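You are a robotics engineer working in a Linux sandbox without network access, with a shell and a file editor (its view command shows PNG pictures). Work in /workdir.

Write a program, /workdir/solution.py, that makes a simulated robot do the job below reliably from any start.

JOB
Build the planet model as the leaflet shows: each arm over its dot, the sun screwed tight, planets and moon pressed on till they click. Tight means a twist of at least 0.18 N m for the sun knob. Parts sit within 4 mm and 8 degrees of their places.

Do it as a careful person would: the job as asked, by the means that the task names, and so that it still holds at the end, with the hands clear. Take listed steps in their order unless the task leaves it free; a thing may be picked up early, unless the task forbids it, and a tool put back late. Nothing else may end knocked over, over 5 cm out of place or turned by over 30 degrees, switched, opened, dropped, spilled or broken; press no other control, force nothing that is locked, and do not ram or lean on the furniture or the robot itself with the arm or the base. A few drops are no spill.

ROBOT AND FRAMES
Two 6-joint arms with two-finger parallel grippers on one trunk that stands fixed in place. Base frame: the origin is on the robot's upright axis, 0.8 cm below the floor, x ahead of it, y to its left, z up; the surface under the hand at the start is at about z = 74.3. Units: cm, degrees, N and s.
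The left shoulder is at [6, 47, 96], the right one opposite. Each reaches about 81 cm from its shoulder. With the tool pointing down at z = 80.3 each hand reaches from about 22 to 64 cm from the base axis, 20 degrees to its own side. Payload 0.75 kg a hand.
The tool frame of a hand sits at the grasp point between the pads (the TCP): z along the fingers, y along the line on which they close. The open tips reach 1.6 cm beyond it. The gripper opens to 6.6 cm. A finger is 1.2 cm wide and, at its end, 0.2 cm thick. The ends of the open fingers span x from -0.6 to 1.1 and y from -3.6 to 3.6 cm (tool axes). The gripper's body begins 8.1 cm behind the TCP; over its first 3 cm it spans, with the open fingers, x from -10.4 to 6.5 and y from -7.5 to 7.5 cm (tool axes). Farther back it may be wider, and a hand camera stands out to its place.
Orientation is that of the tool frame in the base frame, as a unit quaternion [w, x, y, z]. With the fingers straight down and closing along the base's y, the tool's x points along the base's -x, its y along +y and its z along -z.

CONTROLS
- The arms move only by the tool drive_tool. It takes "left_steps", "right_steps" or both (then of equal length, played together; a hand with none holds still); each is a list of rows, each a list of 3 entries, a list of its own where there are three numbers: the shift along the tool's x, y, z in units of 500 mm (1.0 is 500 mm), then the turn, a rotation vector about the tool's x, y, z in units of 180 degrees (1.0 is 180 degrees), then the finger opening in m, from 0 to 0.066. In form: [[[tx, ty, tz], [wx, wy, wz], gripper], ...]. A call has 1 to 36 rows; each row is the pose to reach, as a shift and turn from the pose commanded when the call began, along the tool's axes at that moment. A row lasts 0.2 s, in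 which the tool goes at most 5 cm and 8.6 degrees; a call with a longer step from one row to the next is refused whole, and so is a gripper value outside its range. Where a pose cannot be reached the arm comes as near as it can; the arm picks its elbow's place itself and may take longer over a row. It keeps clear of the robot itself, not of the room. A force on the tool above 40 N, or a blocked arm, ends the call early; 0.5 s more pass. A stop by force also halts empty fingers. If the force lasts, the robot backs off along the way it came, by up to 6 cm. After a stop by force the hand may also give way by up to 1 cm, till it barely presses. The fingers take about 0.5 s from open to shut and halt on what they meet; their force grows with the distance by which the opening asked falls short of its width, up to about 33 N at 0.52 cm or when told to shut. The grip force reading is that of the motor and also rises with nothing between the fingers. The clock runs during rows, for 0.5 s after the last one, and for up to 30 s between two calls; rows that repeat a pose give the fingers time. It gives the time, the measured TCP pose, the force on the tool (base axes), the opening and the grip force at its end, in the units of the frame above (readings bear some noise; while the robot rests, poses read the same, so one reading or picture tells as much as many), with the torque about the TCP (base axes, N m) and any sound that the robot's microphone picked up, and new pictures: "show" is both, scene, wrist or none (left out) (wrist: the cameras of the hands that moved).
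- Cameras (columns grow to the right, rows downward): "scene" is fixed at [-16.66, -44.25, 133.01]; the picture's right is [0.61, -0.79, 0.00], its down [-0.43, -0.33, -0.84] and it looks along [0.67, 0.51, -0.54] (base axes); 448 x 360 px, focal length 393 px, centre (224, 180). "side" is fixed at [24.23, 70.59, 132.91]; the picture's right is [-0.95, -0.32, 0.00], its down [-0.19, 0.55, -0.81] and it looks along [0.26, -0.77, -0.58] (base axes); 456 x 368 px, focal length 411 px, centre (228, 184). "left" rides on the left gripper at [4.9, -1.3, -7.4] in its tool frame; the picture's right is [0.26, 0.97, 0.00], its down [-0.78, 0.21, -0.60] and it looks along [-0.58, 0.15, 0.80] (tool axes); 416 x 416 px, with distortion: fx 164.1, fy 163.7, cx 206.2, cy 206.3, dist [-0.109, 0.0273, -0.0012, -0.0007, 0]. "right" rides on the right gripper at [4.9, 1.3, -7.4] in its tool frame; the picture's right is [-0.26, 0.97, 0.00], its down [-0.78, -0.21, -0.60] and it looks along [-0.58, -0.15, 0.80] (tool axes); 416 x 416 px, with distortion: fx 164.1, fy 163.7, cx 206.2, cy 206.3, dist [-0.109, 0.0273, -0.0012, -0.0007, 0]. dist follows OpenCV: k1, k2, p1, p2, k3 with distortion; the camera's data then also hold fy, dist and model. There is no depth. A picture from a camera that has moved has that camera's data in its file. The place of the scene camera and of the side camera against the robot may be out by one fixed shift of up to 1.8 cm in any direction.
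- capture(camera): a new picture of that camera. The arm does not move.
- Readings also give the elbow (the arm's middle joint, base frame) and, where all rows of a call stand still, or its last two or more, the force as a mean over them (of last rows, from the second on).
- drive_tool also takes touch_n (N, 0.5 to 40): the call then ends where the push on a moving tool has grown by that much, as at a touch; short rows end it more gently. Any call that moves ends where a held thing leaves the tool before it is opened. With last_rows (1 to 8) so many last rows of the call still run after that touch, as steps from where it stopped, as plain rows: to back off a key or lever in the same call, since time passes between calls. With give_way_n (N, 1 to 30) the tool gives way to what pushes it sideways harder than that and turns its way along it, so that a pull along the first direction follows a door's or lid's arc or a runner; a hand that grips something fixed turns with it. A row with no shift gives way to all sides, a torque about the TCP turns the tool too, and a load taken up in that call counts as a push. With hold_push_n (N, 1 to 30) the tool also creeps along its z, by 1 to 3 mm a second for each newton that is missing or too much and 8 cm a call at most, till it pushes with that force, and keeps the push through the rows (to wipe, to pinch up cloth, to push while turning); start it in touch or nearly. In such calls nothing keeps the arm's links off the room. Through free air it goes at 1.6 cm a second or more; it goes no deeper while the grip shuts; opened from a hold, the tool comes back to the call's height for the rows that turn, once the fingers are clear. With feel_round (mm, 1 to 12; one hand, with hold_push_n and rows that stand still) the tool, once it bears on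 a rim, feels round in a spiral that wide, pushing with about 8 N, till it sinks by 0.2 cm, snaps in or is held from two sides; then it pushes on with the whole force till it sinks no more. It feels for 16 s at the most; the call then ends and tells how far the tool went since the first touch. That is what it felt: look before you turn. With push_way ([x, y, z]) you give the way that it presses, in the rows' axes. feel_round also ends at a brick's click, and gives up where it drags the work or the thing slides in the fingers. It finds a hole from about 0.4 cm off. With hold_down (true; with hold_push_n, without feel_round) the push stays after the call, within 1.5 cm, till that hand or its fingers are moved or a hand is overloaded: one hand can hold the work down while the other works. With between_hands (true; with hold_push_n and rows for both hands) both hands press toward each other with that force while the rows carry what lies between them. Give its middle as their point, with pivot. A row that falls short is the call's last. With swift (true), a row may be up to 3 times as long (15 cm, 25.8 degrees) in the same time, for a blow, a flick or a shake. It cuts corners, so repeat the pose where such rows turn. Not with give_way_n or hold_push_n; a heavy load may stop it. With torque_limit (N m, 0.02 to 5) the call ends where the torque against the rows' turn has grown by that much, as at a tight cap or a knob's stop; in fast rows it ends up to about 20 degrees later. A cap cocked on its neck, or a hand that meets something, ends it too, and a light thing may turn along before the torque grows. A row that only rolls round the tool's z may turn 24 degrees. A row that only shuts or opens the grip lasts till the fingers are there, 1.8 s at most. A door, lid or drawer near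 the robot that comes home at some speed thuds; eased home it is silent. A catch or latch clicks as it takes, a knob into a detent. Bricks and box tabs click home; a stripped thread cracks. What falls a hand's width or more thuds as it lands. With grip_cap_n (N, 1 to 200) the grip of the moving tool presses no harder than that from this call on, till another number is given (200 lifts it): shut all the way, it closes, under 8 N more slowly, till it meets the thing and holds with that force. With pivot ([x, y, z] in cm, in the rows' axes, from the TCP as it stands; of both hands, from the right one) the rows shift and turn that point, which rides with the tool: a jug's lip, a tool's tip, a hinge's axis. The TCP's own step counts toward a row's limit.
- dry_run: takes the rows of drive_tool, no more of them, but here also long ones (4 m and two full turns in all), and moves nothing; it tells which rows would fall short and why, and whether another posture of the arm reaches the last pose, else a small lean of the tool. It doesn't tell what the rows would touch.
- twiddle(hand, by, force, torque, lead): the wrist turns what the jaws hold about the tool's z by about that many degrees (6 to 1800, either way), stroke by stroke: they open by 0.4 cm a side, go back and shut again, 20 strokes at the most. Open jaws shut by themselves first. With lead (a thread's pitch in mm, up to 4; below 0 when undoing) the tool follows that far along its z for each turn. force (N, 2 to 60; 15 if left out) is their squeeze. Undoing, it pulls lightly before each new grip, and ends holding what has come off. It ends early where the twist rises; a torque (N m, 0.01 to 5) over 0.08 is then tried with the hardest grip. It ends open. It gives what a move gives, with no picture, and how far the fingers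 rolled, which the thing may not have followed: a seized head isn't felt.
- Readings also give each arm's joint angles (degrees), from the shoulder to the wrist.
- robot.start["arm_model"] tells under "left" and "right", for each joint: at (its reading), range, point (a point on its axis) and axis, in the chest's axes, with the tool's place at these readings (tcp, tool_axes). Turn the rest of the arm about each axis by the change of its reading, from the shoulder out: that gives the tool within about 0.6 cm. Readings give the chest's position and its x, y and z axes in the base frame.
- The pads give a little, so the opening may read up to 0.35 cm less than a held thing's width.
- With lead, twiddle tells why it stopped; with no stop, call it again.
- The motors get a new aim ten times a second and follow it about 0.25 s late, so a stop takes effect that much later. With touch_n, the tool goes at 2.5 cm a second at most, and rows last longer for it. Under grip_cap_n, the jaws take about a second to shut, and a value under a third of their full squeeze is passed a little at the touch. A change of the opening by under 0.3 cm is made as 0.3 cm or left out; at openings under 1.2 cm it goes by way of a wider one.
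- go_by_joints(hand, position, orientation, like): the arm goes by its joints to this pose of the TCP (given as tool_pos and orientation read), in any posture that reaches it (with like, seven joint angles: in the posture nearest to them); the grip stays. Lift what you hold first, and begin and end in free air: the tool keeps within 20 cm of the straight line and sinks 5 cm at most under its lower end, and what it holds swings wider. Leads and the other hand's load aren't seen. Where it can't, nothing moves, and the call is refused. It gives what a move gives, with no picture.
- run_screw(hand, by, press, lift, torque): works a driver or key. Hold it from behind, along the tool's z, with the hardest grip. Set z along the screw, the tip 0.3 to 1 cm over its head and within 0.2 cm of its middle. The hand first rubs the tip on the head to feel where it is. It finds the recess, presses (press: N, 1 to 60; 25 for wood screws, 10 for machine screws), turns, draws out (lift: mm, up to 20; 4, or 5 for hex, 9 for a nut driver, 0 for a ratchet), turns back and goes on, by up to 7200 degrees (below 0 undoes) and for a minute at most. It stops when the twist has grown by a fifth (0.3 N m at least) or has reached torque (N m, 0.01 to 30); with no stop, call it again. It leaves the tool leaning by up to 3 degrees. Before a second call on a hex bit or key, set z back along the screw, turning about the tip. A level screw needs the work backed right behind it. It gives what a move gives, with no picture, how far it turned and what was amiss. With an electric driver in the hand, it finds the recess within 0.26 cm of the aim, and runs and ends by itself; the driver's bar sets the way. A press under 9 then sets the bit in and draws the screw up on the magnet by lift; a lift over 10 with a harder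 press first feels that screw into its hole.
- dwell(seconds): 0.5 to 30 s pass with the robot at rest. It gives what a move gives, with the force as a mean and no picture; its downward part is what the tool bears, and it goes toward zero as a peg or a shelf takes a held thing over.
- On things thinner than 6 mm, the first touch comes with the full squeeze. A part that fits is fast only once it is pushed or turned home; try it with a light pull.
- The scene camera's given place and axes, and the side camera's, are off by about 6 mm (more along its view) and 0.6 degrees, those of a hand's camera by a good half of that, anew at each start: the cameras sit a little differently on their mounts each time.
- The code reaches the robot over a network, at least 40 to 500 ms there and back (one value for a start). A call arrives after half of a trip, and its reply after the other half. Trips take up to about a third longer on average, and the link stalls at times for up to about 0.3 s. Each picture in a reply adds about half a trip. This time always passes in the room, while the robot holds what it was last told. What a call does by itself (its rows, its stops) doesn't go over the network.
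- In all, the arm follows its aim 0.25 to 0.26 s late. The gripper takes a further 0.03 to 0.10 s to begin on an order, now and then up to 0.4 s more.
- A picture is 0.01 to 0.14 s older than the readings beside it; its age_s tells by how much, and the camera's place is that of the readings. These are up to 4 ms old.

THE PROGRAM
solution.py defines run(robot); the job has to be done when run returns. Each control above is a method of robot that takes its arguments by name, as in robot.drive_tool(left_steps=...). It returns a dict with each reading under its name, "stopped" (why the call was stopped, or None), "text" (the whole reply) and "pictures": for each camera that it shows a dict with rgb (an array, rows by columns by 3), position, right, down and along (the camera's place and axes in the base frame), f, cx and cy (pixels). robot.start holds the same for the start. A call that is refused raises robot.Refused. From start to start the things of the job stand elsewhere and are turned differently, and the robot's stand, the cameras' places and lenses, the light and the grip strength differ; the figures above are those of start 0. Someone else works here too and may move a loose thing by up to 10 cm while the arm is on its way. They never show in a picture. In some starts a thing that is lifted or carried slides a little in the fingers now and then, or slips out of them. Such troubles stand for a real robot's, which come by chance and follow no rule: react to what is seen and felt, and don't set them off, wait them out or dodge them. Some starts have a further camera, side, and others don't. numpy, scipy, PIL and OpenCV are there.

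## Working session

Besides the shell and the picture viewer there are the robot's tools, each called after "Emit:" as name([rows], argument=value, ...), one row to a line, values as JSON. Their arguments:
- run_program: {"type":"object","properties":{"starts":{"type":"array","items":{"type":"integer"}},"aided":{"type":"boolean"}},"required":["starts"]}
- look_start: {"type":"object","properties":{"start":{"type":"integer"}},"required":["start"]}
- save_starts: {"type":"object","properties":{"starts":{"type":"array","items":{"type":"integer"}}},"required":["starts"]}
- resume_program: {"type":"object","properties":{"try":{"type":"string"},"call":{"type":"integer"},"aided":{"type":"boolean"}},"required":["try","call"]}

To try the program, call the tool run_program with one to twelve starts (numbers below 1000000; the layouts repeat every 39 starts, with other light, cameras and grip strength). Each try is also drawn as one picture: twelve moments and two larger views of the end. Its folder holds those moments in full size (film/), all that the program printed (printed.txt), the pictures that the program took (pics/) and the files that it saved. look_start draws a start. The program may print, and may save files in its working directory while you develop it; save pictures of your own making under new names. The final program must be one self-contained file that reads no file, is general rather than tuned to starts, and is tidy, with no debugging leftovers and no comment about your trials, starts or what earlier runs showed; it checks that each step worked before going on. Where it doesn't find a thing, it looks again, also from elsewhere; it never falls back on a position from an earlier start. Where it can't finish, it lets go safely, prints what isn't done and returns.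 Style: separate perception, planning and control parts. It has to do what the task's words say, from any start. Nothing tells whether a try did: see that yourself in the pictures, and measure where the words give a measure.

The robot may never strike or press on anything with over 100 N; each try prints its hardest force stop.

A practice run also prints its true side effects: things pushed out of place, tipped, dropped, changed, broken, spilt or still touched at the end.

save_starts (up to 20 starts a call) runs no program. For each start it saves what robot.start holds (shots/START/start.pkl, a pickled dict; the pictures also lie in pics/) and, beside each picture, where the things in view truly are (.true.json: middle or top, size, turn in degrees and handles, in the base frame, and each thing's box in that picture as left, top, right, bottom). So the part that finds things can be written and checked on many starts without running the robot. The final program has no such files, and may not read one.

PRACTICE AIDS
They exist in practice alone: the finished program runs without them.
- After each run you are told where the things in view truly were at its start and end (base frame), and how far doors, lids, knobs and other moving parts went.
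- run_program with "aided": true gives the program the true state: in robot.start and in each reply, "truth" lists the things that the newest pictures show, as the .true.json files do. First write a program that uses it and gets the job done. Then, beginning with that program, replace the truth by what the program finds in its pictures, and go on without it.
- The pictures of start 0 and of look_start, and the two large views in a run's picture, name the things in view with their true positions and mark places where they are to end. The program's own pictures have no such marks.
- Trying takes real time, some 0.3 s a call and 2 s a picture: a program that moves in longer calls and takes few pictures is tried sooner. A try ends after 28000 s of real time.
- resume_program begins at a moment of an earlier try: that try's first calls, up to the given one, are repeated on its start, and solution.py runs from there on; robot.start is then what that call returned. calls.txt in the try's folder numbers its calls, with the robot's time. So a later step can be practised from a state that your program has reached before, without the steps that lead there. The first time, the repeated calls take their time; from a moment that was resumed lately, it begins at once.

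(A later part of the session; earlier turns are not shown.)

```bash
cd /workdir; cat src/f_plan.py
```

```text
# ======================================================================================
# Planning
# ======================================================================================

OPEN, PAD_MIDDLE = 6.6, 0.37
TIP_GAP = 0.25  # Fingertips that press on a ball stay this far apart, lest they nip it.
# The slants at which a toppled part may be left on its way up, each with the next step from there.
BALL_SLANTS = [(72 * Y, 72 * Y), (115 * Y, 43 * Y)]
HUB_SLANTS = [(30 * X, 30 * X), (-30 * X, -30 * X), (-45 * Y, -45 * Y), (-60 * Y, -60 * Y),
              (90 * X, 60 * X), (-90 * X, -60 * X), (-90 * Y, -45 * Y)]
EXITS = (5, 10, 16, 2)  # The heights by which a hand tries to rise clear, in this order.
DECK = np.concatenate([beads([x, -56, z], [x, 56, z], 3.5) for x, z in ((15.5, 83), (15.5, 79), (10.5, 83))]
                      + [[[6, y, 94, 10] for y in (-47, 47)]])
SWEEP = np.array([1.1, 1.1, 0.8, 0.35, 0.35, 0.22])  # How far a degree of each joint may move the gripper.
GRIPPER_BODY = np.array([[[-2.7, -7.5, -9.8], [2.7, 7.5, -8.1]],
                         [[-3.5, -4.5, -21.0], [3.5, 4.5, -9.8]],
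                         [[-11.2, -2.3, -14.0], [-6.0, 2.3, -9.5]],
                         [[-7.0, -2.3, -16.0], [-3.5, 2.3, -10.5]]])
GRIPPER_SPHERES = np.array([[0, 3.5, 0, 2], [0, -3.5, 0, 2], [0, 4.6, -4, 3], [0, -4.6, -4, 3],
                            [0, 4.5, -9, 4.2], [0, -4.5, -9, 4.2], [5.4, 0, -8.3, 3], [-8.4, 0, -12, 4.4],
                            [0, 0, -13, 6], [0, 0, -19, 6]])


def aim(heading, lean):
    """The tool's rotation with the fingers leaning toward a bearing, the camera on top."""
    return turn(Z * heading) @ turn(Y * (180 - lean)) @ turn(Z * 180)


def by_cup(hold):
    """Whether a hold (a part's pose in the tool's frame) is that of an arm taken by its cup."""
    return length(hold[:3, 3]) > 3


def aloft(part, frame):
    """Whether a part at this pose is up on the model, and not on the ground."""
    return frame[2, 3] - part.foot > DIAL_TOP + 0.6


def squared(part, hold):
    """The part's pose in the tool's frame once the pads have shut on it."""
    rotation = hold[:3, :3]
    if by_cup(hold):
        return hold
    if not part.round:
        across = bearing(rotation[1])
        if part.kind == "arm" and abs(wrap(across, 60)) < 15:
            across -= wrap(across, 60)
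        rotation = swing(rotation @ spoke(across), Y) @ rotation
    return pose(hold[:3, 3] * [1, 0, 1], rotation)


def likely_turns(part, hold, width):
    """The angles by which a part may have turned in fingers that now stand at this width:
    a hub that is held by its corners swivels a little, or rolls over onto its flats."""
    askew = wrap(bearing(hold[1]), 60)
    if part.kind != "arm" or by_cup(hold) or abs(askew) < 15:
        return [0]
    return [0, -3, 3, -6, 6] if width > 2 * HUB_FLAT + 0.1 else [askew, askew - 60 * np.sign(askew)]


def next_probe(touches, sight):
    """The offset at which a hole is likeliest to be found, after these touches have missed it.
    Its place is least certain along the camera's line of sight."""
    spots = np.array(list(product(np.linspace(-0.3, 0.3, 21), repeat=2)))
    odds = (1 + (length(spots - 0.6 * np.outer(spots @ sight[:2], sight[:2])) / 0.16) ** 2) ** -2.5
    for touch in touches:
        odds *= 1 - 0.93 * np.exp(-(length(spots - touch) / 0.1) ** 2)
    return spots[(np.exp(-(cdist(spots, spots) / 0.08) ** 2) @ odds).argmax()]


def box_gaps(points, boxes):
    """The distances of points from boxes (least and greatest corner)."""
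    return length(np.maximum(np.maximum(boxes[:, 0] - points[:, None], points[:, None] - boxes[:, 1]), 0))


@lru_cache
def gripper_shape(width):
    """Boxes that hold the gripper, and its outermost corners with the room that each needs."""
    levels = [-8.1, -5.2, -4, -3, -2, -1.2, -0.5, 0.1, 0.6, 1.0, 1.3, 1.6]
    sections = np.array([[finger_corners(z, width, side) for z in levels] for side in (-1, 1)])
    slabs = np.concatenate([sections[:, 1:], sections[:, :-1]], 2).reshape(-1, 8, 3)
    corners = [[*corner, 0.6] for box in GRIPPER_BODY for corner in product(*box.T)]
    corners += [[*corner, 0] for corner in sections.reshape(-1, 3)]
    return np.r_[GRIPPER_BODY, np.stack([slabs.min(1), slabs.max(1)], 1)], np.array(corners)


class Scene:
    """What is known of the table."""

    def __init__(self):
        self.parts, self.dial, self.leaflet = make_parts(), make_dial(), make_leaflet()
        self.mat = np.array([[-100, -100, -MAT_THICKNESS], [100, 100, 0]])
        self.clutter = np.zeros((0, 4))

    def obstacles(self, without=None):
        things = [thing for thing in self.parts + [self.dial, self.leaflet]
                  if thing.pose is not None and thing is not without]
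        pegs = [[*place, 0.25, 0.3] for place in self.mat.mean(0)[:2] + MAT_PEGS]
        return np.concatenate([thing.spheres() for thing in things] + [self.clutter, pegs])

    def headroom(self, points):
        """How far points are from the table, the mat and the dial's plate."""
        beyond = np.c_[length(points[:, :2] - self.dial.pose[:2, 3]) - DIAL_RADIUS, points[:, 2] - DIAL_TOP]
        return np.min([points[:, 2] + MAT_THICKNESS, box_gaps(points, self.mat[None])[:, 0],
                       length(np.maximum(beyond, 0))], 0)

    def move_dial(self, frame):
        """Take note of the dial's new pose; what is fitted goes with it."""
        for part in self.parts:
            if part.fitted:
                part.pose = frame @ inverse(self.dial.pose) @ part.pose
        self.dial.pose = frame

    def arm_of(self, ball):
        return self.parts[list(ARMS).index("earth" if ball.name == "moon" else ball.name)]

    def pin_offset(self, ball):
        """Where a ball's pin is on its arm."""
        arm = self.arm_of(ball)
        return np.array([ARMS[arm.name][1][ball.name == "moon"], 0, CUP_TOP - hub_height(arm.name)])

    def seat(self, part, like=np.eye(4)):
        """The part's pose in the finished model; one that is round about its z is turned like a given pose."""
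        if part.kind == "arm":
            return spun(shifted(self.dial.pose, Z * hub_height(part.name)), ARMS[part.name][0])
        if part.kind == "ball":
            bottom = apply(self.arm_of(part).pose, self.pin_offset(part))
        else:
            bottom = apply(self.dial.pose, Z * (POST_SHOULDER + COLLAR_HEIGHT * part.round))
        return pose(bottom + Z * part.foot, like[:3, :3])


Move = namedtuple("Move", "cost hand grasp source target")
# Where room is short, plans are sought more finely, then with a leeway taken off the boxes
# round the gripper, and at last with the part in the very tips of barely opened fingers.
Effort = namedtuple("Effort", "thorough leeway depth jaw_room")
EFFORTS = [Effort(False, 0, 0, 1.2), Effort(True, 0, 0, 1.2), Effort(True, 0.2, 0.9, 1.2),
           Effort(True, 0.2, 1.25, 0.5), Effort(True, 0.5, 1.25, 0.5)]


class Planner:
    """Chooses hands, grasps and ways. A grasp is the tool's pose in the part's frame."""

    def __init__(self, scene, hands):
        self.scene, self.hands = scene, hands
        self.random, self.effort = np.random.default_rng(0), EFFORTS[0]

    def surroundings(self, hand, without=None, parked=False):
        """Spheres over all that a hand must avoid: the things, the robot's deck, and the
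        other arm where it is, or else parked."""
        base = hand.calibration.base()
        other, = (other for other in self.hands if other is not hand)
        joints = other.home if parked else other.joints
        pivots = apply(base, other.linkage.chain(joints)[0])
        return np.r_[placed(base, DECK), beads(pivots[2], pivots[3], 6.0),
                     placed(other.calibration.tool(joints), GRIPPER_SPHERES), self.scene.obstacles(without)]

    def clearance(self, hand, tool, width, spheres):
        """The gripper's least distance from the spheres; nearness to the table counts less."""
        boxes, corners = gripper_shape(round(width, 1))
        camera = apply(hand.mount, -Z)
        corners = placed(tool, np.r_[corners, [[*camera, 2.5]]])
        room = 6 * (self.scene.headroom(corners[:, :3]) - corners[:, 3]).min()
        if room < 0:
            return room
        local = apply(inverse(tool), spheres[:, :3])
        near = box_gaps(local, np.array([[boxes[:, 0].min(0), boxes[:, 1].max(0)]]))[:, 0] < spheres[:, 3] + 3
        gaps = np.minimum(box_gaps(local[near], boxes).min(1), length(local[near] - camera) - 1.5) - spheres[near, 3]
        return gaps.min(initial=min(room, 3))

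    @staticmethod
    def load_clearance(load, spheres, axes=3):
        """The least gap between two sets of spheres; with two axes, as seen from above."""
        near = spheres[length(spheres[:, :3] - load[0, :3]) < spheres[:, 3] + 20]
        return (cdist(load[:, :axes], near[:, :axes]) - load[:, 3:] - near[:, 3]).min(initial=3)

    @staticmethod
    def strain(hand, joints):
        """The cost of a posture; infinite near a joint's limit, a straight elbow or wrist."""
        if joints is None:
            return np.inf
        low, high = hand.linkage.limits.T
        margins = np.minimum(joints - np.maximum(low, [-110, -90, 20, -125, 6, -180]),
                             np.minimum(high, [110, 90, 160, 125, 180, 180]) - joints)
        return np.inf if margins.min() < 2 else np.square([3, 3, 3, 3, 5, 3] / margins).sum() + (34 / joints[2]) ** 5

    def descent_cost(self, hand, tool, widths, spheres, rise):
        """The cost of going straight down to a pose and up again, with the fingers at these widths."""
        cost, room = 0.0, 3.0
        for height in (0, rise):
            cost += self.strain(hand, hand.calibration.joints(shifted(tool, Z * height)))
            if cost == np.inf:
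                return cost
        for height, width in product([0, 0.6, *np.arange(1.5, rise + 1, 1.5)], widths):
            room = min(room, self.clearance(hand, shifted(tool, Z * height), width, spheres))
            if room < 0.15:
                return np.inf
        return cost + 0.6 / room

    def station_cost(self, hand, part, frame, grasp, spheres, rise):
        """The cost of taking a part from frame, or of leaving it there. A low camera misjudges the model."""
        widths, margin = [part.opening], 0
        blindness = {"ball": 20, "arm": 10}.get(part.kind, 0) * max(-grasp[2, 0], 0) * aloft(part, frame)
        if part.kind == "ball":
            widths, margin = widths + [part.span], [0, 0, 0.25, 0]
        elif part.kind == "arm":
            spheres = np.r_[spheres, part.spheres(frame)[length(part.body[:, :3]) > HUB_FLAT]]
        spheres = spheres + ([0, 0, 0, -self.effort.leeway] if self.effort.leeway else margin)
        return self.descent_cost(hand, frame @ grasp, widths, spheres, rise) + blindness

    @staticmethod
    def rise(part, frame):
        """How far a part has to go straight up to be free of the model or of its neighbours."""
        return max(POST_TOP + part.foot + 2 - frame[2, 3], 4) if aloft(part, frame) else 6

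    @staticmethod
    def grasp_with(part, frame, rotation):
        """The grasp of a part at frame by a tool so turned, high enough to clear the ground."""
        pad = np.array([PAD_MIDDLE, 0, part.depth])
        tip_drop = ((pad - finger_corners(1.6, 0, 1)[::2]) @ rotation[2]).max()
        lift = max(tip_drop + 0.2 - part.rest_height(frame), 0)
        return inverse(frame) @ pose(frame[:3, 3] + Z * lift - rotation @ pad, rotation)

    def rim_grasps(self, part, frame):
        """The grasps from all round a toppled hub or collar; they stop short of a rod."""
        for heading, lean in product(range(0, 360, 30), range(-180, 180, 4 if self.effort.thorough else 8)):
            rotation, short = frame[:3, :3] @ aim(heading, lean), part.kind == "arm" and heading % 180 == 90
            if rotation[2, 2] < -0.5:
                for back in (1.15,) if short else (0, 0.5):
                    yield back + 1.5 * (heading % 60 == 0), pose(rotation=aim(heading, lean)) @ pose(
                        [-PAD_MIDDLE, 0, -part.depth - back])

    @staticmethod
    def cup_grasps(part, frame):
        """The grasps of an arm by the cup under its pin; they serve to fetch it out of a corner."""
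        cup = pose([ARMS[part.name][1][0], 0, CUP_TOP - 0.3 - hub_height(part.name)])
        for heading, lean in product(range(0, 360, 30), range(-66, 67, 11)):
            if frame[2, :3] @ aim(heading, lean)[:, 2] < -0.5:
                yield lean < 0, cup @ pose(rotation=aim(heading, lean)) @ pose([-PAD_MIDDLE, 0, -part.depth])

    def grasps(self, part, frame):
        """The grasps of a part, with their costs. Best is a lean that has the camera above
        the part, and a hub taken by its flats."""
        leans = range(-54, 55, 3) if self.effort.thorough else (-45, -35, -25, -12, 0, 12, 22, 30, 35, 40)
        if tilt(frame) > TOPPLED and not part.round:
            yield from self.rim_grasps(part, frame)
            return
        if part.round and tilt(frame) > LEVEL:
            headings = bearing(frame[:3, 2]) + np.arange(0, 360, 15 if self.effort.thorough else 30)
        else:
            frame, headings = pose(), (-150, -60, -30, 0, 30, 60, 150, 180) if part.kind == "arm" else (0,)
        for heading, lean in product(headings, leans):
            cost = 3 * np.tanh(((lean - 32) / 25) ** 2) + 1.5 * (part.kind == "arm" and heading % 60 == 0)
            yield cost, self.grasp_with(part, frame, aim(heading, lean))

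    def variants(self, part, frame, grasp):
        """The poses that are the same as this one for a part that is round about its z,
        and that have the jaws about level and the fingers pointing down."""
        if part.kind == "arm":
            return [frame]
        frames = [spun(frame, angle) for angle in range(0, 360, 5 if self.effort.thorough else 15)]
        return [frame for frame in frames if abs(frame[2] @ grasp[:, 1]) < 0.2 and frame[2] @ grasp[:, 2] < -0.5]

    def stations(self, hand, part, frames, grasp, spheres):
        costs = [self.station_cost(hand, part, frame, grasp, spheres, self.rise(part, frame)) for frame in frames]
        return [(cost, frame, hand.calibration.joints(frame @ grasp))
                for cost, frame in zip(costs, frames) if cost < np.inf]

    def holds(self, part, frame, grasps=None):
        """For each hand and grasp that can get at the part there: cost, hand, grasp, stations."""
        result = []
        for hand in self.hands:
            spheres = self.surroundings(hand, part, parked=True)
            for cost, grasp in (grasps or self.grasps)(part, frame):
                frames = [frame] if part.round and tilt(frame) > LEVEL else self.variants(part, frame, grasp)
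                stations = self.stations(hand, part, frames, grasp, spheres)
                result += [(cost, hand, grasp, stations)] * bool(stations)
        return result

    @staticmethod
    def present_hold(hand):
        return 0, hand, inverse(hand.hold), [(0, hand.load.pose, hand.joints)]

    def link(self, part, holds, frame):
        """The cheapest move from one of the holds to frame, or None."""
        moves, spheres = [], {hand: self.surroundings(hand, part, parked=True) for hand in self.hands}
        for cost, hand, grasp, stations in holds:
            ends = self.stations(hand, part, self.variants(part, frame, grasp), grasp, spheres[hand])
            moves += [Move(cost + a + b + np.square((p - q) / 250).sum(), hand, grasp, source, target)
                      for (a, source, p), (b, target, q) in product(stations, ends)]
        return min(moves, key=lambda move: move.cost, default=None)

    def free_places(self, part, slant, count):
        """Poses at which a part, tilted by the rotation slant, can be set down on the mat or the dial."""
        spheres, (low, high), centre = self.scene.obstacles(part), self.scene.mat, self.scene.dial.pose[:3, 3]
        for place in self.random.normal(centre - 5 * X, [11, 16, 0], (count, 3)):
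            on_dial = length(place - centre) < DIAL_RADIUS
            level = pose(place, turn(Z * self.random.uniform(0, 360)))
            frame = level @ pose(rotation=turn(slant))
            frame = shifted(frame, Z * (part.rest_height(frame) + on_dial * DIAL_TOP))
            load = np.r_[part.spheres(frame), part.spheres(level)]
            if on_dial:
                borne = length(load[:, :2] - centre[:2]).max() < DIAL_RADIUS - 1.5 and not slant.any()
            else:
                margin = 5 if part.round and tilt(part.pose) > LEVEL else 2
                borne = ((load[:, :2] > low[:2] + margin) & (load[:, :2] < high[:2] - margin)).all()
            if borne and self.load_clearance(load, spheres[spheres[:, 2] > 2 * on_dial - 1], 2) > 1:
                yield frame

    def tip_up(self, part, slant, place):
        """The move that takes so much slant off a toppled part where it lies, or None."""
        frame = place @ pose(rotation=turn(-slant))
        frame = shifted(frame, Z * (part.rest_height(frame) - part.rest_height(place)))
        return self.link(part, self.holds(part, place), frame)

    def rolling_risk(self, place):
        """The cost of leaving a ball where it could roll off the dial or the mat."""
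        margin = np.abs(self.scene.mat[:, :2] - place[:2, 3]).min()
        return 40 / (4 if length(place[:2, 3] - self.scene.dial.pose[:2, 3]) < DIAL_RADIUS else margin) ** 2

    def relays(self, part, holds, slant, onward):
        """A few moves to free places, each with its cost and that of the move onward from there."""
        options = []
        for count, place in enumerate(self.free_places(part, slant, 2500)):
            first = self.link(part, holds, place)
            second = first and onward(place)
            if second:
                options.append((first.cost + second.cost + part.round * self.rolling_risk(place), first))
            if count * len(options) > (30 if slant.any() else 250) or count > (60 if slant.any() else 400):
                break
        return options

    def ways(self, part):
        """The moves with which a part may go on, each with its cost and whether it ends at the seat.

        A part that is tilted is first stood up, a toppled one by as many turns as it takes.
        One that is still held after a setback may have shifted, and is better gripped anew.
        """
        held = [self.present_hold(hand) for hand in self.hands if hand.load is part]
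        seat, holds = self.scene.seat(part), held or self.holds(part, part.pose)
        tilted = tilt(part.pose) > LEVEL
        direct = None if tilted or any(by_cup(hold[2]) for hold in held) else self.link(part, holds, seat)
        options = [(direct.cost + (100 if held else -6), direct)] if direct else []
        if not holds and part.kind == "arm" and self.effort.leeway:
            holds = self.holds(part, part.pose, self.cup_grasps)
        endings = self.holds(part, seat) if holds and not (options and options[0][0] < 1) else []
        if endings:
            options += self.relays(part, holds, 0 * Z, partial(self.link, part, endings))
            if tilted or self.effort.thorough:
                options = options or self.relays(part, holds, 0 * Z, partial(self.link, part, holds))
            for slant, step in (BALL_SLANTS if part.round else HUB_SLANTS) if tilted else ():
                options = options or self.relays(part, holds, slant, partial(self.tip_up, part, step))
        return [(cost, move, move is direct) for cost, move in options]

    def next_move(self, part):
        """The move that brings a part to its seat, or else on its way there, and which of the two it is."""
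        for self.effort in EFFORTS:
            part.depth, part.opening = max(part.best_depth, self.effort.depth), part.span + self.effort.jaw_room
            options = self.ways(part)
            if options:
                return min(options, key=lambda option: option[0])[1:]
        for hand in self.hands:
            if hand.load is part:
                return self.way_down(hand), False
        raise Blocked(f"there is no way to bring the {part} to its seat")

    def way_down(self, hand):
        """A move that puts a hand's load down anywhere."""
        for slant, _ in [(0 * Z, None)] + (BALL_SLANTS if hand.load.round else HUB_SLANTS):
            for place in self.free_places(hand.load, slant, 1000):
                if move := self.link(hand.load, [self.present_hold(hand)], place):
                    return move
        raise Blocked(f"there is no place to put the {hand.load}")

    def sweep(self, knob):
        """The hand, the grasp and the bearings of the best clockwise stroke round the knob."""
        strokes = []
        for hand, lean in product(self.hands, (-55, -45, -32, -15, 0, 30, 50)):
            spheres, grasp = self.surroundings(hand, knob, parked=True), self.grasp_with(knob, pose(), aim(0, lean))
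            angles, worth, roll = [], 0, None
            for angle in range(360, -360, -7):
                frame = pose(knob.pose[:3, 3], turn(Z * angle))
                cost = self.station_cost(hand, knob, frame, grasp, spheres, 0)
                last, roll = roll, hand.calibration.joints(frame @ grasp)[5] if cost < 4 else None
                if last is None or roll is None or abs(roll - last) > 20:
                    angles, worth = [], 0
                if roll is not None:
                    angles, worth = angles + [angle], worth + 2 - cost
                if len(angles) > 5:
                    strokes.append((worth, hand, grasp, angles))
                if worth < 0:
                    angles, worth = [], 0
        if not strokes:
            raise Blocked(f"no hand can turn the {knob}")
        return max(strokes, key=lambda stroke: stroke[0])[1:]

    def touch(self, ball):
        """The best hand and pose to press on the top of a ball with the fingertips."""
        offers, top = [], ball.pose[:3, 3] + ball.radius * Z
        for hand in self.hands:
            spheres = self.surroundings(hand, ball, parked=True)
            for heading, lean in product(range(0, 360, 15), (-56, -48, -40, -25, 0, 25, 40, 48, 56)):
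                rotation, tip = aim(heading, lean), [PAD_MIDDLE - 0.57 * np.sign(lean), 0, FINGER[-1, 0]]
                tool = pose(top - rotation @ tip, rotation)
                cost = (self.descent_cost(hand, tool, [TIP_GAP], spheres, 4)
                        + self.descent_cost(hand, shifted(tool, 3 * Z), [ball.opening], spheres, 0)
                        + (lean / 25) ** 2 + self.random.uniform(0, 0.3))
                offers.append((cost + length(difference(tool, hand.tool)) / 200, hand, tool))
        cost, hand, tool = min(offers, key=lambda offer: offer[0])
        if cost == np.inf:
            raise Blocked(f"no hand can press on the {ball}")
        return hand, tool

    def viewpoint(self, hand, point, elevations, distances, shun=()):
        """The joints of a free posture from which the hand's camera sees a point, as near as
        may be, and not along the directions to shun; None if there is none."""
        spheres, offers = self.surroundings(hand), []
        screens = spheres[length(spheres[:, :3] - point) > 2.5]
        for heading, elevation, distance, glance in product(range(0, 360, 20), elevations, distances, (-8, 12, 36, 56)):
            rotation = aim(heading, glance + elevation - 90)
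            sight = rotation @ unit(turn(-Y * glance)[:, 2] + 0.1 * hand.sign * Y)
            tool = pose(point - distance * sight - rotation @ hand.mount[:3, 3], rotation)
            joints = hand.calibration.joints(tool)
            cost = self.strain(hand, joints) + distance / 4 + sum(5 * max(sight @ way, 0) ** 2 for way in shun)
            if cost < np.inf and self.scene.headroom(tool[None, :3, 3])[0] > 3:
                offers.append((cost + np.abs(joints - hand.joints).sum() / 200, tool, joints, sight))
        for _, tool, joints, sight in sorted(offers, key=lambda offer: offer[0]):
            if (self.clearance(hand, tool, OPEN, spheres) > 1.5
                    and self.load_clearance(np.array(beads(point - 2 * sight, point - 14 * sight, 0.5)), screens) > 0):
                return joints
        return None

    def peeks(self, hand, tool, point):
        """Two poses near tool from which the camera sees a point past the fingers and their load."""
        spheres, offers = self.surroundings(hand, hand.load), []
        for shift in sorted(product(range(-10, 11), range(-10, 11), (0, 6)), key=length):
            if length(shift) > 5.7 and len(offers) > 15:
                break
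            near = shifted(tool, shift)
            eye = apply(near, hand.mount[:3, 3])
            sight = np.array(beads(point + 2 * unit(eye - point), eye, 0.6))
            if (self.strain(hand, hand.calibration.joints(near)) < np.inf
                    and box_gaps(apply(inverse(near), sight[:, :3]), gripper_shape(round(hand.width, 1))[0]).min() > 0.6
                    and self.load_clearance(sight, np.r_[spheres, hand.load.spheres(near @ hand.hold)]) > 0
                    and self.clearance(hand, near, hand.width, spheres) > 0.8):
                offers.append((length(shift), unit(eye - point), near))
        pairs = [(min(length(p - q), 0.35) - 0.03 * (a + b), [first, second])
                 for (a, p, first), (b, q, second) in product(offers, offers)]
        return max(pairs, key=lambda pair: pair[0], default=(0, [tool]))[1]

    def room(self, hand, joints, width, spheres):
        """The least distance of the gripper and its load from all else."""
        tool = hand.calibration.tool(joints)
        gap = min(self.scene.headroom(tool[None, :3, 3])[0] - 2, self.clearance(hand, tool, width, spheres))
        if hand.load is None:
            return gap
        load = hand.load.spheres(tool @ hand.hold)
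        return min(gap, self.load_clearance(load, spheres), (self.scene.headroom(load[:, :3]) - load[:, 3]).min())

    def sprout(self, hand, paths, attempt):
        """One of the paths with a further step: at first straight up, later at random or homeward."""
        upward = attempt < len(EXITS)
        path = paths[0 if upward else self.random.integers(len(paths))]
        if upward or attempt % 2:
            shift = Z * EXITS[attempt] if upward else self.random.normal(3 * Z, 3)
            return path + [hand.calibration.joints(shifted(hand.calibration.tool(path[-1]), shift))]
        step = self.random.normal(hand.home, [15, 8, 8, 10, 15, 0]) - path[-1]
        return path + [path[-1] + step * [self.random.uniform(), 1, 1, 1, 1, 0] * self.random.uniform(0.2, 1)]

    def route(self, hand, goal, opening=None):
        """Two stretches of joint waypoints that take a hand, with what it holds, to goal through
        free air. Between them the fingers have room to change to a new opening."""
        room = partial(self.room, hand, spheres=self.surroundings(hand, hand.load))
        widths = np.linspace(hand.width, opening or hand.width, 3)

        def free(start, end, width, least):
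            return all(room(joints, width) >= least
                       for joints in np.linspace(start, end, int(np.abs(end - start) @ SWEEP / 1.5) + 2))

        def grow(paths, width):
            *path, start, end = self.sprout(hand, paths, attempt)
            if (self.strain(hand, end) < np.inf and abs(end[5] - start[5]) < 90
                    and free(start, end, width, min(margin, room(paths[0][0], width) - 0.1))):
                paths.append(path + [start, end])

        outward, inward, tried = [[hand.joints]], [[goal]], set()
        margin = np.clip(0.8 * min(room(hand.joints, widths[0]), room(goal, widths[2])), 0.1, 1.8)
        for attempt in range(200 * (room(goal, widths[2]) > -0.1)):
            pairs = sorted(set(product(range(len(outward)), range(len(inward)))) - tried,
                           key=lambda pair: np.abs(np.diff(outward[pair[0]] + inward[pair[1]][::-1], axis=0)).sum())
            for pair in pairs[:9]:
                first, last = outward[pair[0]], inward[pair[1]]
                if (all(room(first[-1], width) >= margin for width in widths)
                        and free(last[-1], first[-1], widths[2], margin)):
                    return first[1:], last[::-1]
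                tried.add(pair)
            grow(outward, widths[0])
            grow(inward, widths[2])
            margin *= 0.993
        raise Setback(f"no free way for the {hand.side} hand")
```

```bash
cd /workdir; cat runs/063_start336/printed.txt; grep -n "torque" runs/063_start336/calls.txt | cut -c1-260 | tail -30; ls runs/063_start336
```

```text
Setback: stopped in row 5 (left hand): the held thing left the tool; the commanded pose is now the measured one
The planet model is built.
calls.txt
film
film.png
pics
printed.txt
solution.py
```

```bash
cd /workdir; sed -n 1,5p runs/063_start336/calls.txt | cut -c1-400; wc -l runs/063_start336/calls.txt; ls runs/063_start336/pics | awk -F_ '$1>=590 && $1<=690' | grep png | tr '\n' ' '; echo; sed -n 545,630p runs/063_start336/calls.txt | cut -c1-260
```

```text
1 1.6 s go_by_joints
2 3.0 s go_by_joints
3 6.2 s drive_tool
4 6.2 s capture
5 9.9 s drive_tool
1126 runs/063_start336/calls.txt
595_left.png 603_left.png 610_left.png 617_left.png 625_left.png 632_left.png 639_left.png 650_left.png 653_left.png 662_left.png 673_left.png 677_left.png 
545 851.2 s drive_tool
546 851.3 s capture
547 852.1 s drive_tool
548 853.3 s drive_tool
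549 861.9 s drive_tool
550 862.6 s drive_tool
551 863.8 s drive_tool
552 869.8 s drive_tool
553 869.9 s capture
554 870.7 s drive_tool
555 871.9 s drive_tool
556 881.3 s drive_tool
557 882.0 s drive_tool
558 883.2 s drive_tool
559 889.2 s drive_tool
560 889.3 s capture
561 890.1 s drive_tool
562 891.3 s drive_tool
563 900.3 s drive_tool
564 901.1 s drive_tool
565 902.2 s drive_tool
566 908.2 s drive_tool
567 908.3 s capture
568 909.2 s drive_tool
569 910.8 s drive_tool
570 916.6 s drive_tool
571 917.4 s drive_tool
572 918.5 s drive_tool
573 924.5 s drive_tool
574 924.6 s capture
575 925.5 s drive_tool
576 927.1 s drive_tool
577 932.9 s drive_tool
578 933.7 s drive_tool
579 934.9 s drive_tool
580 940.9 s drive_tool
581 940.9 s capture
582 941.8 s drive_tool
583 943.0 s drive_tool
584 951.6 s drive_tool
585 952.4 s drive_tool
586 953.5 s drive_tool
587 959.5 s drive_tool
588 959.6 s capture
589 960.5 s drive_tool
590 962.1 s drive_tool
591 972.4 s drive_tool
592 973.1 s drive_tool
593 974.3 s drive_tool
594 975.3 s drive_tool
595 976.1 s go_by_joints
596 976.9 s go_by_joints
597 978.6 s drive_tool
598 978.6 s capture
599 980.3 s drive_tool
600 983.7 s drive_tool
601 983.7 s capture
602 984.7 s drive_tool
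603 985.4 s drive_tool
604 987.1 s drive_tool
605 991.5 s drive_tool
606 999.3 s drive_tool
607 1000.0 s drive_tool
608 1001.2 s drive_tool
609 1007.2 s drive_tool
610 1007.3 s capture
611 1008.3 s drive_tool
612 1009.1 s drive_tool
613 1010.3 s drive_tool
614 1011.2 s drive_tool
615 1012.0 s drive_tool
616 1013.1 s drive_tool
617 1014.1 s drive_tool
618 1014.9 s go_by_joints
619 1015.6 s go_by_joints
620 1019.4 s drive_tool
621 1019.4 s capture
622 1020.9 s drive_tool
623 1024.3 s drive_tool
624 1024.3 s capture
625 1025.2 s drive_tool
626 1026.0 s drive_tool
627 1026.8 s drive_tool
628 1027.6 s drive_tool
629 1029.3 s drive_tool
630 1030.2 s drive_tool
```

```bash
cd /workdir; cat dev/x_v.py; echo ------; cat mk.sh; echo -----; cat dev/rp.py; echo ----; cat dev/x_0.py; echo; cat dev/last.py; ls dev
```

```text
def run(robot):
    S=LOAD('/workdir/runs/059_start322/ck_venusarm.pkl')
    r=S.robot.dwell(seconds=0.5)
    for h in S.hands: h.read(dict(h.reply,**r));h.opening=h.width
    h=S.hands[1];p=S.scene.parts[4];h.opening=0
    for k in S.hands: k.jump(k.idle_command(k.joints))
    h.load,h.hold=p,spun(inverse(S.planner.grasp_with(p,pose(),aim(0,37))),-12.7)
    print('yaw',np.degrees(np.arcsin(h.hold[1,0])),h.joints,h.width)
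    try: S.check_hold(h)
    except Setback as e: print('Setback',e)
    S.recover();print('lifted',h.joints,h.tool[:3,3],TR(p),TR(S.scene.dial))
    for p in S.scene.parts[4:6]: S.fit(p);print(p,p.fast)
------
cd /workdir
if [ "$1" = final ]; then cat src/*.py | grep -v '#D$' > solution.py; else cat src/*.py dev/x_common.py $1 dev/rec.py > solution.py; fi
python3 -m py_compile solution.py
-----
from lib import *
import json,os
def replay(run,start,side,picks):
    class R: pass
    R.start=load(start);S=Builder(R);h=[h for h in S.hands if h.side==side][0];m0=h.mount.copy()
    N=sorted(int(os.path.basename(f).split('_')[0]) for f in glob.glob(f'/workdir/runs/{run}/pics/*_{side}.png'));N=[n for n in N if n>0];V={}
    for n in N[:11]+list(picks):
        d=json.load(open(f'/workdir/runs/{run}/pics/{n:03d}_{side}.json'));d['rgb']=cv2.imread(f'/workdir/runs/{run}/pics/{n:03d}_{side}.png')[...,::-1]
        v=View(d);q=h.linkage.solve(v.pose@inverse(m0))
        if q is None: print('no ik',n);continue
        h.joints=q;h.picture=lambda:v;V[n]=S.look(h);v.index=n;v.q=q
    return S,h,V
----


import glob,cv2,numpy as np,os,sys
run,lo,hi=sys.argv[1],int(sys.argv[2]),int(sys.argv[3])
n=lambda x:int(os.path.basename(x).split('_')[0])
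f=sorted(glob.glob(f'/workdir/runs/{run}/pics/*.png'),key=n)
f=[x for x in f if ('left' in x or 'right' in x) and lo<=n(x)<=hi]
k=int(np.ceil(np.sqrt(len(f)*1.2))); sz=min(416,1900//k)
ims=[cv2.putText(cv2.resize(cv2.imread(x),(sz,sz),interpolation=cv2.INTER_AREA),os.path.basename(x),(4,sz-6),0,0.5,(0,255,255)) for x in f]
while len(ims)%k: ims.append(ims[0]*0)
cv2.imwrite('/workdir/tmp/a.png',np.vstack([np.hstack(ims[i:i+k]) for i in range(0,len(ims),k)]))
addsv.py
base0.py
base1.py
cases.py
ed.py
last.py
lib.py
par.sh
q1.py
q2.py
q3.py
q4.py
q5.py
r.sh
rec.py
rp.py
scan.py
show.py
t1.py
t2.py
t3.py
t4.py
t5.py
t6.py
t7.py
t8.py
t9.py
u1.py
u10.py
u11.py
u12.py
u13.py
u14.py
u2.py
u3.py
u4.py
u5.py
u6.py
u7.py
u8.py
u9.py
v0.py
w1.py
w2.py
w3.py
w4.py
w5.py
w6.py
w7.py
w8.py
x_0.py
x_a.py
x_arm.py
x_b.py
x_c.py
x_close.py
x_common.py
x_d.py
x_e.py
x_f.py
x_fine.py
x_g.py
x_j.py
x_k.py
x_n.py
x_r.py
x_survey.py
x_t.py
x_u.py
x_v.py
y1.py
y2.py
y3.py
y4.py
y5.py
y6.py
y7.py
z1.py
z10.py
z11.py
z12.py
z2.py
z3.py
z4.py
z5.py
z6.py
z7.py
z8.py
z9.py
```

```bash
cd /workdir; python dev/last.py 063_start336 630 680; sed -n 630,645p runs/063_start336/calls.txt; cat dev/x_common.py; cat dev/rec.py
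```

```text
630 1030.2 s drive_tool
631 1031.0 s drive_tool
632 1032.2 s drive_tool
633 1033.1 s drive_tool
634 1033.9 s go_by_joints
635 1034.7 s go_by_joints
636 1035.6 s drive_tool
637 1036.8 s drive_tool
638 1039.5 s drive_tool
639 1039.5 s capture
640 1046.0 s drive_tool
641 1046.0 s capture
642 1048.9 s drive_tool
643 1048.9 s capture
644 1052.9 s drive_tool
645 1053.0 s capture

def observe(S,h,point,shun=(),el=(0,8,16),ds=(11,14,18,23)):
    o,=[o for o in S.hands if o is not h];o.opening=6.6
    q=S.planner.viewpoint(o,point,el,ds,shun)
    if q is None: print('no viewpoint');return
    o.follow(S.planner.route(o,q));v=S.look(o);print('  obs',v.index,v.located,point-v.position);return v
def extra(h): return {k:v for k,v in h.reply.items() if not k.startswith(('left','right','chest','text','clock','pictures','truth','stopped'))}
def hover(S,p,m):
    h=m.hand;S.reach(h,shifted(m.target,Z*3.5)@inverse(h.hold))
    for z in (1.5,1.4):
        S.check_hold(h);h.settle(shifted(m.target,Z*z)@inverse(h.hold),.05)
    p.pose=h.tool@h.hold;pt=p.pose[:3,3]-Z*p.foot
    v=observe(S,h,pt)
    if v: observe(S,h,pt,[unit(pt-v.position)])
    return m

# ---- development recorder ----
import pickle as _pk, time as _time, traceback as _tb, sys as _sys
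np.set_printoptions(precision=2, suppress=True, linewidth=170)
_VIEWS=[];D=print
class _Rec:
    def __init__(s, robot): s._r = robot; s.start = robot.start; s.Refused = robot.Refused; s.log = [('start', {}, robot.start)]; s.truth={}
    def __getattr__(s, name):
        if name.startswith('__'): raise AttributeError(name)
        def f(**k):
            try: r = getattr(s._r, name)(**k)
            except s.Refused as e: s.log.append((name, k, str(e))); raise
            if r.get('truth') and name=='capture':
                T=r['truth'];T=T.get('things',T) if isinstance(T,dict) else T
                for t in T: s.truth[t['name']]=t
            s.log.append((name, k, {a:b for a,b in r.items() if a not in('pictures','truth')})); return r
        return f
_look=Surveyor.look
def _look2(s,hand):
    v=_look(s,hand);v.index=len(_VIEWS)
    _VIEWS.append(0);_f=open('views.pkl','ab');_pk.dump(dict({k:x for k,x in v.__dict__.items() if k!='tones'},rgb=v.rgb.astype(np.uint8),side=hand.side,mount=hand.mount,width=hand.width,hold=hand.hold,load=str(hand.load),call=len(REC.log)-1,
        poses={str(t):t.pose for t in s.scene.parts+[s.scene.dial,s.scene.leaflet]},truth=dict(REC.truth),by=_sys._getframe(1).f_code.co_name,base=hand.calibration.base()),_f);_f.close()
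    return v
Surveyor.look=_look2
def TR(p):
    t=REC.truth.get(str(p));return t and (t['centre'],t['yaw'],t['tilt'],t['foot_top_z'])
class _P(_pk.Pickler):
    def persistent_id(s,o):
        if o is REC: return 'REC'
        if isinstance(o,type) and globals().get(o.__name__) is o and o.__module__==__name__: return o.__name__
class _U(_pk.Unpickler):
    def persistent_load(s,k): return globals()[k]
def SAVE(o,name):
    with open(f'ck_{name}.pkl','wb') as f: _P(f).dump(o)
    print('checkpoint',name,'call',sum(not isinstance(r,str) for _,_,r in REC.log)-1)
def LOAD(path): return _U(open(path,'rb')).load()
_run = run
def run(robot):
    global REC
    REC = _Rec(robot); t = _time.time()
    try: _run(REC)
    except Exception: _tb.print_exc(file=_sys.stdout); print('CRASH')
    finally:
        _pk.dump(REC.log, open('log.pkl', 'wb')); print('real', round(_time.time() - t), 'cpu', round(_time.process_time()), 'views', len(_VIEWS)); print(' ' * 2600)
```

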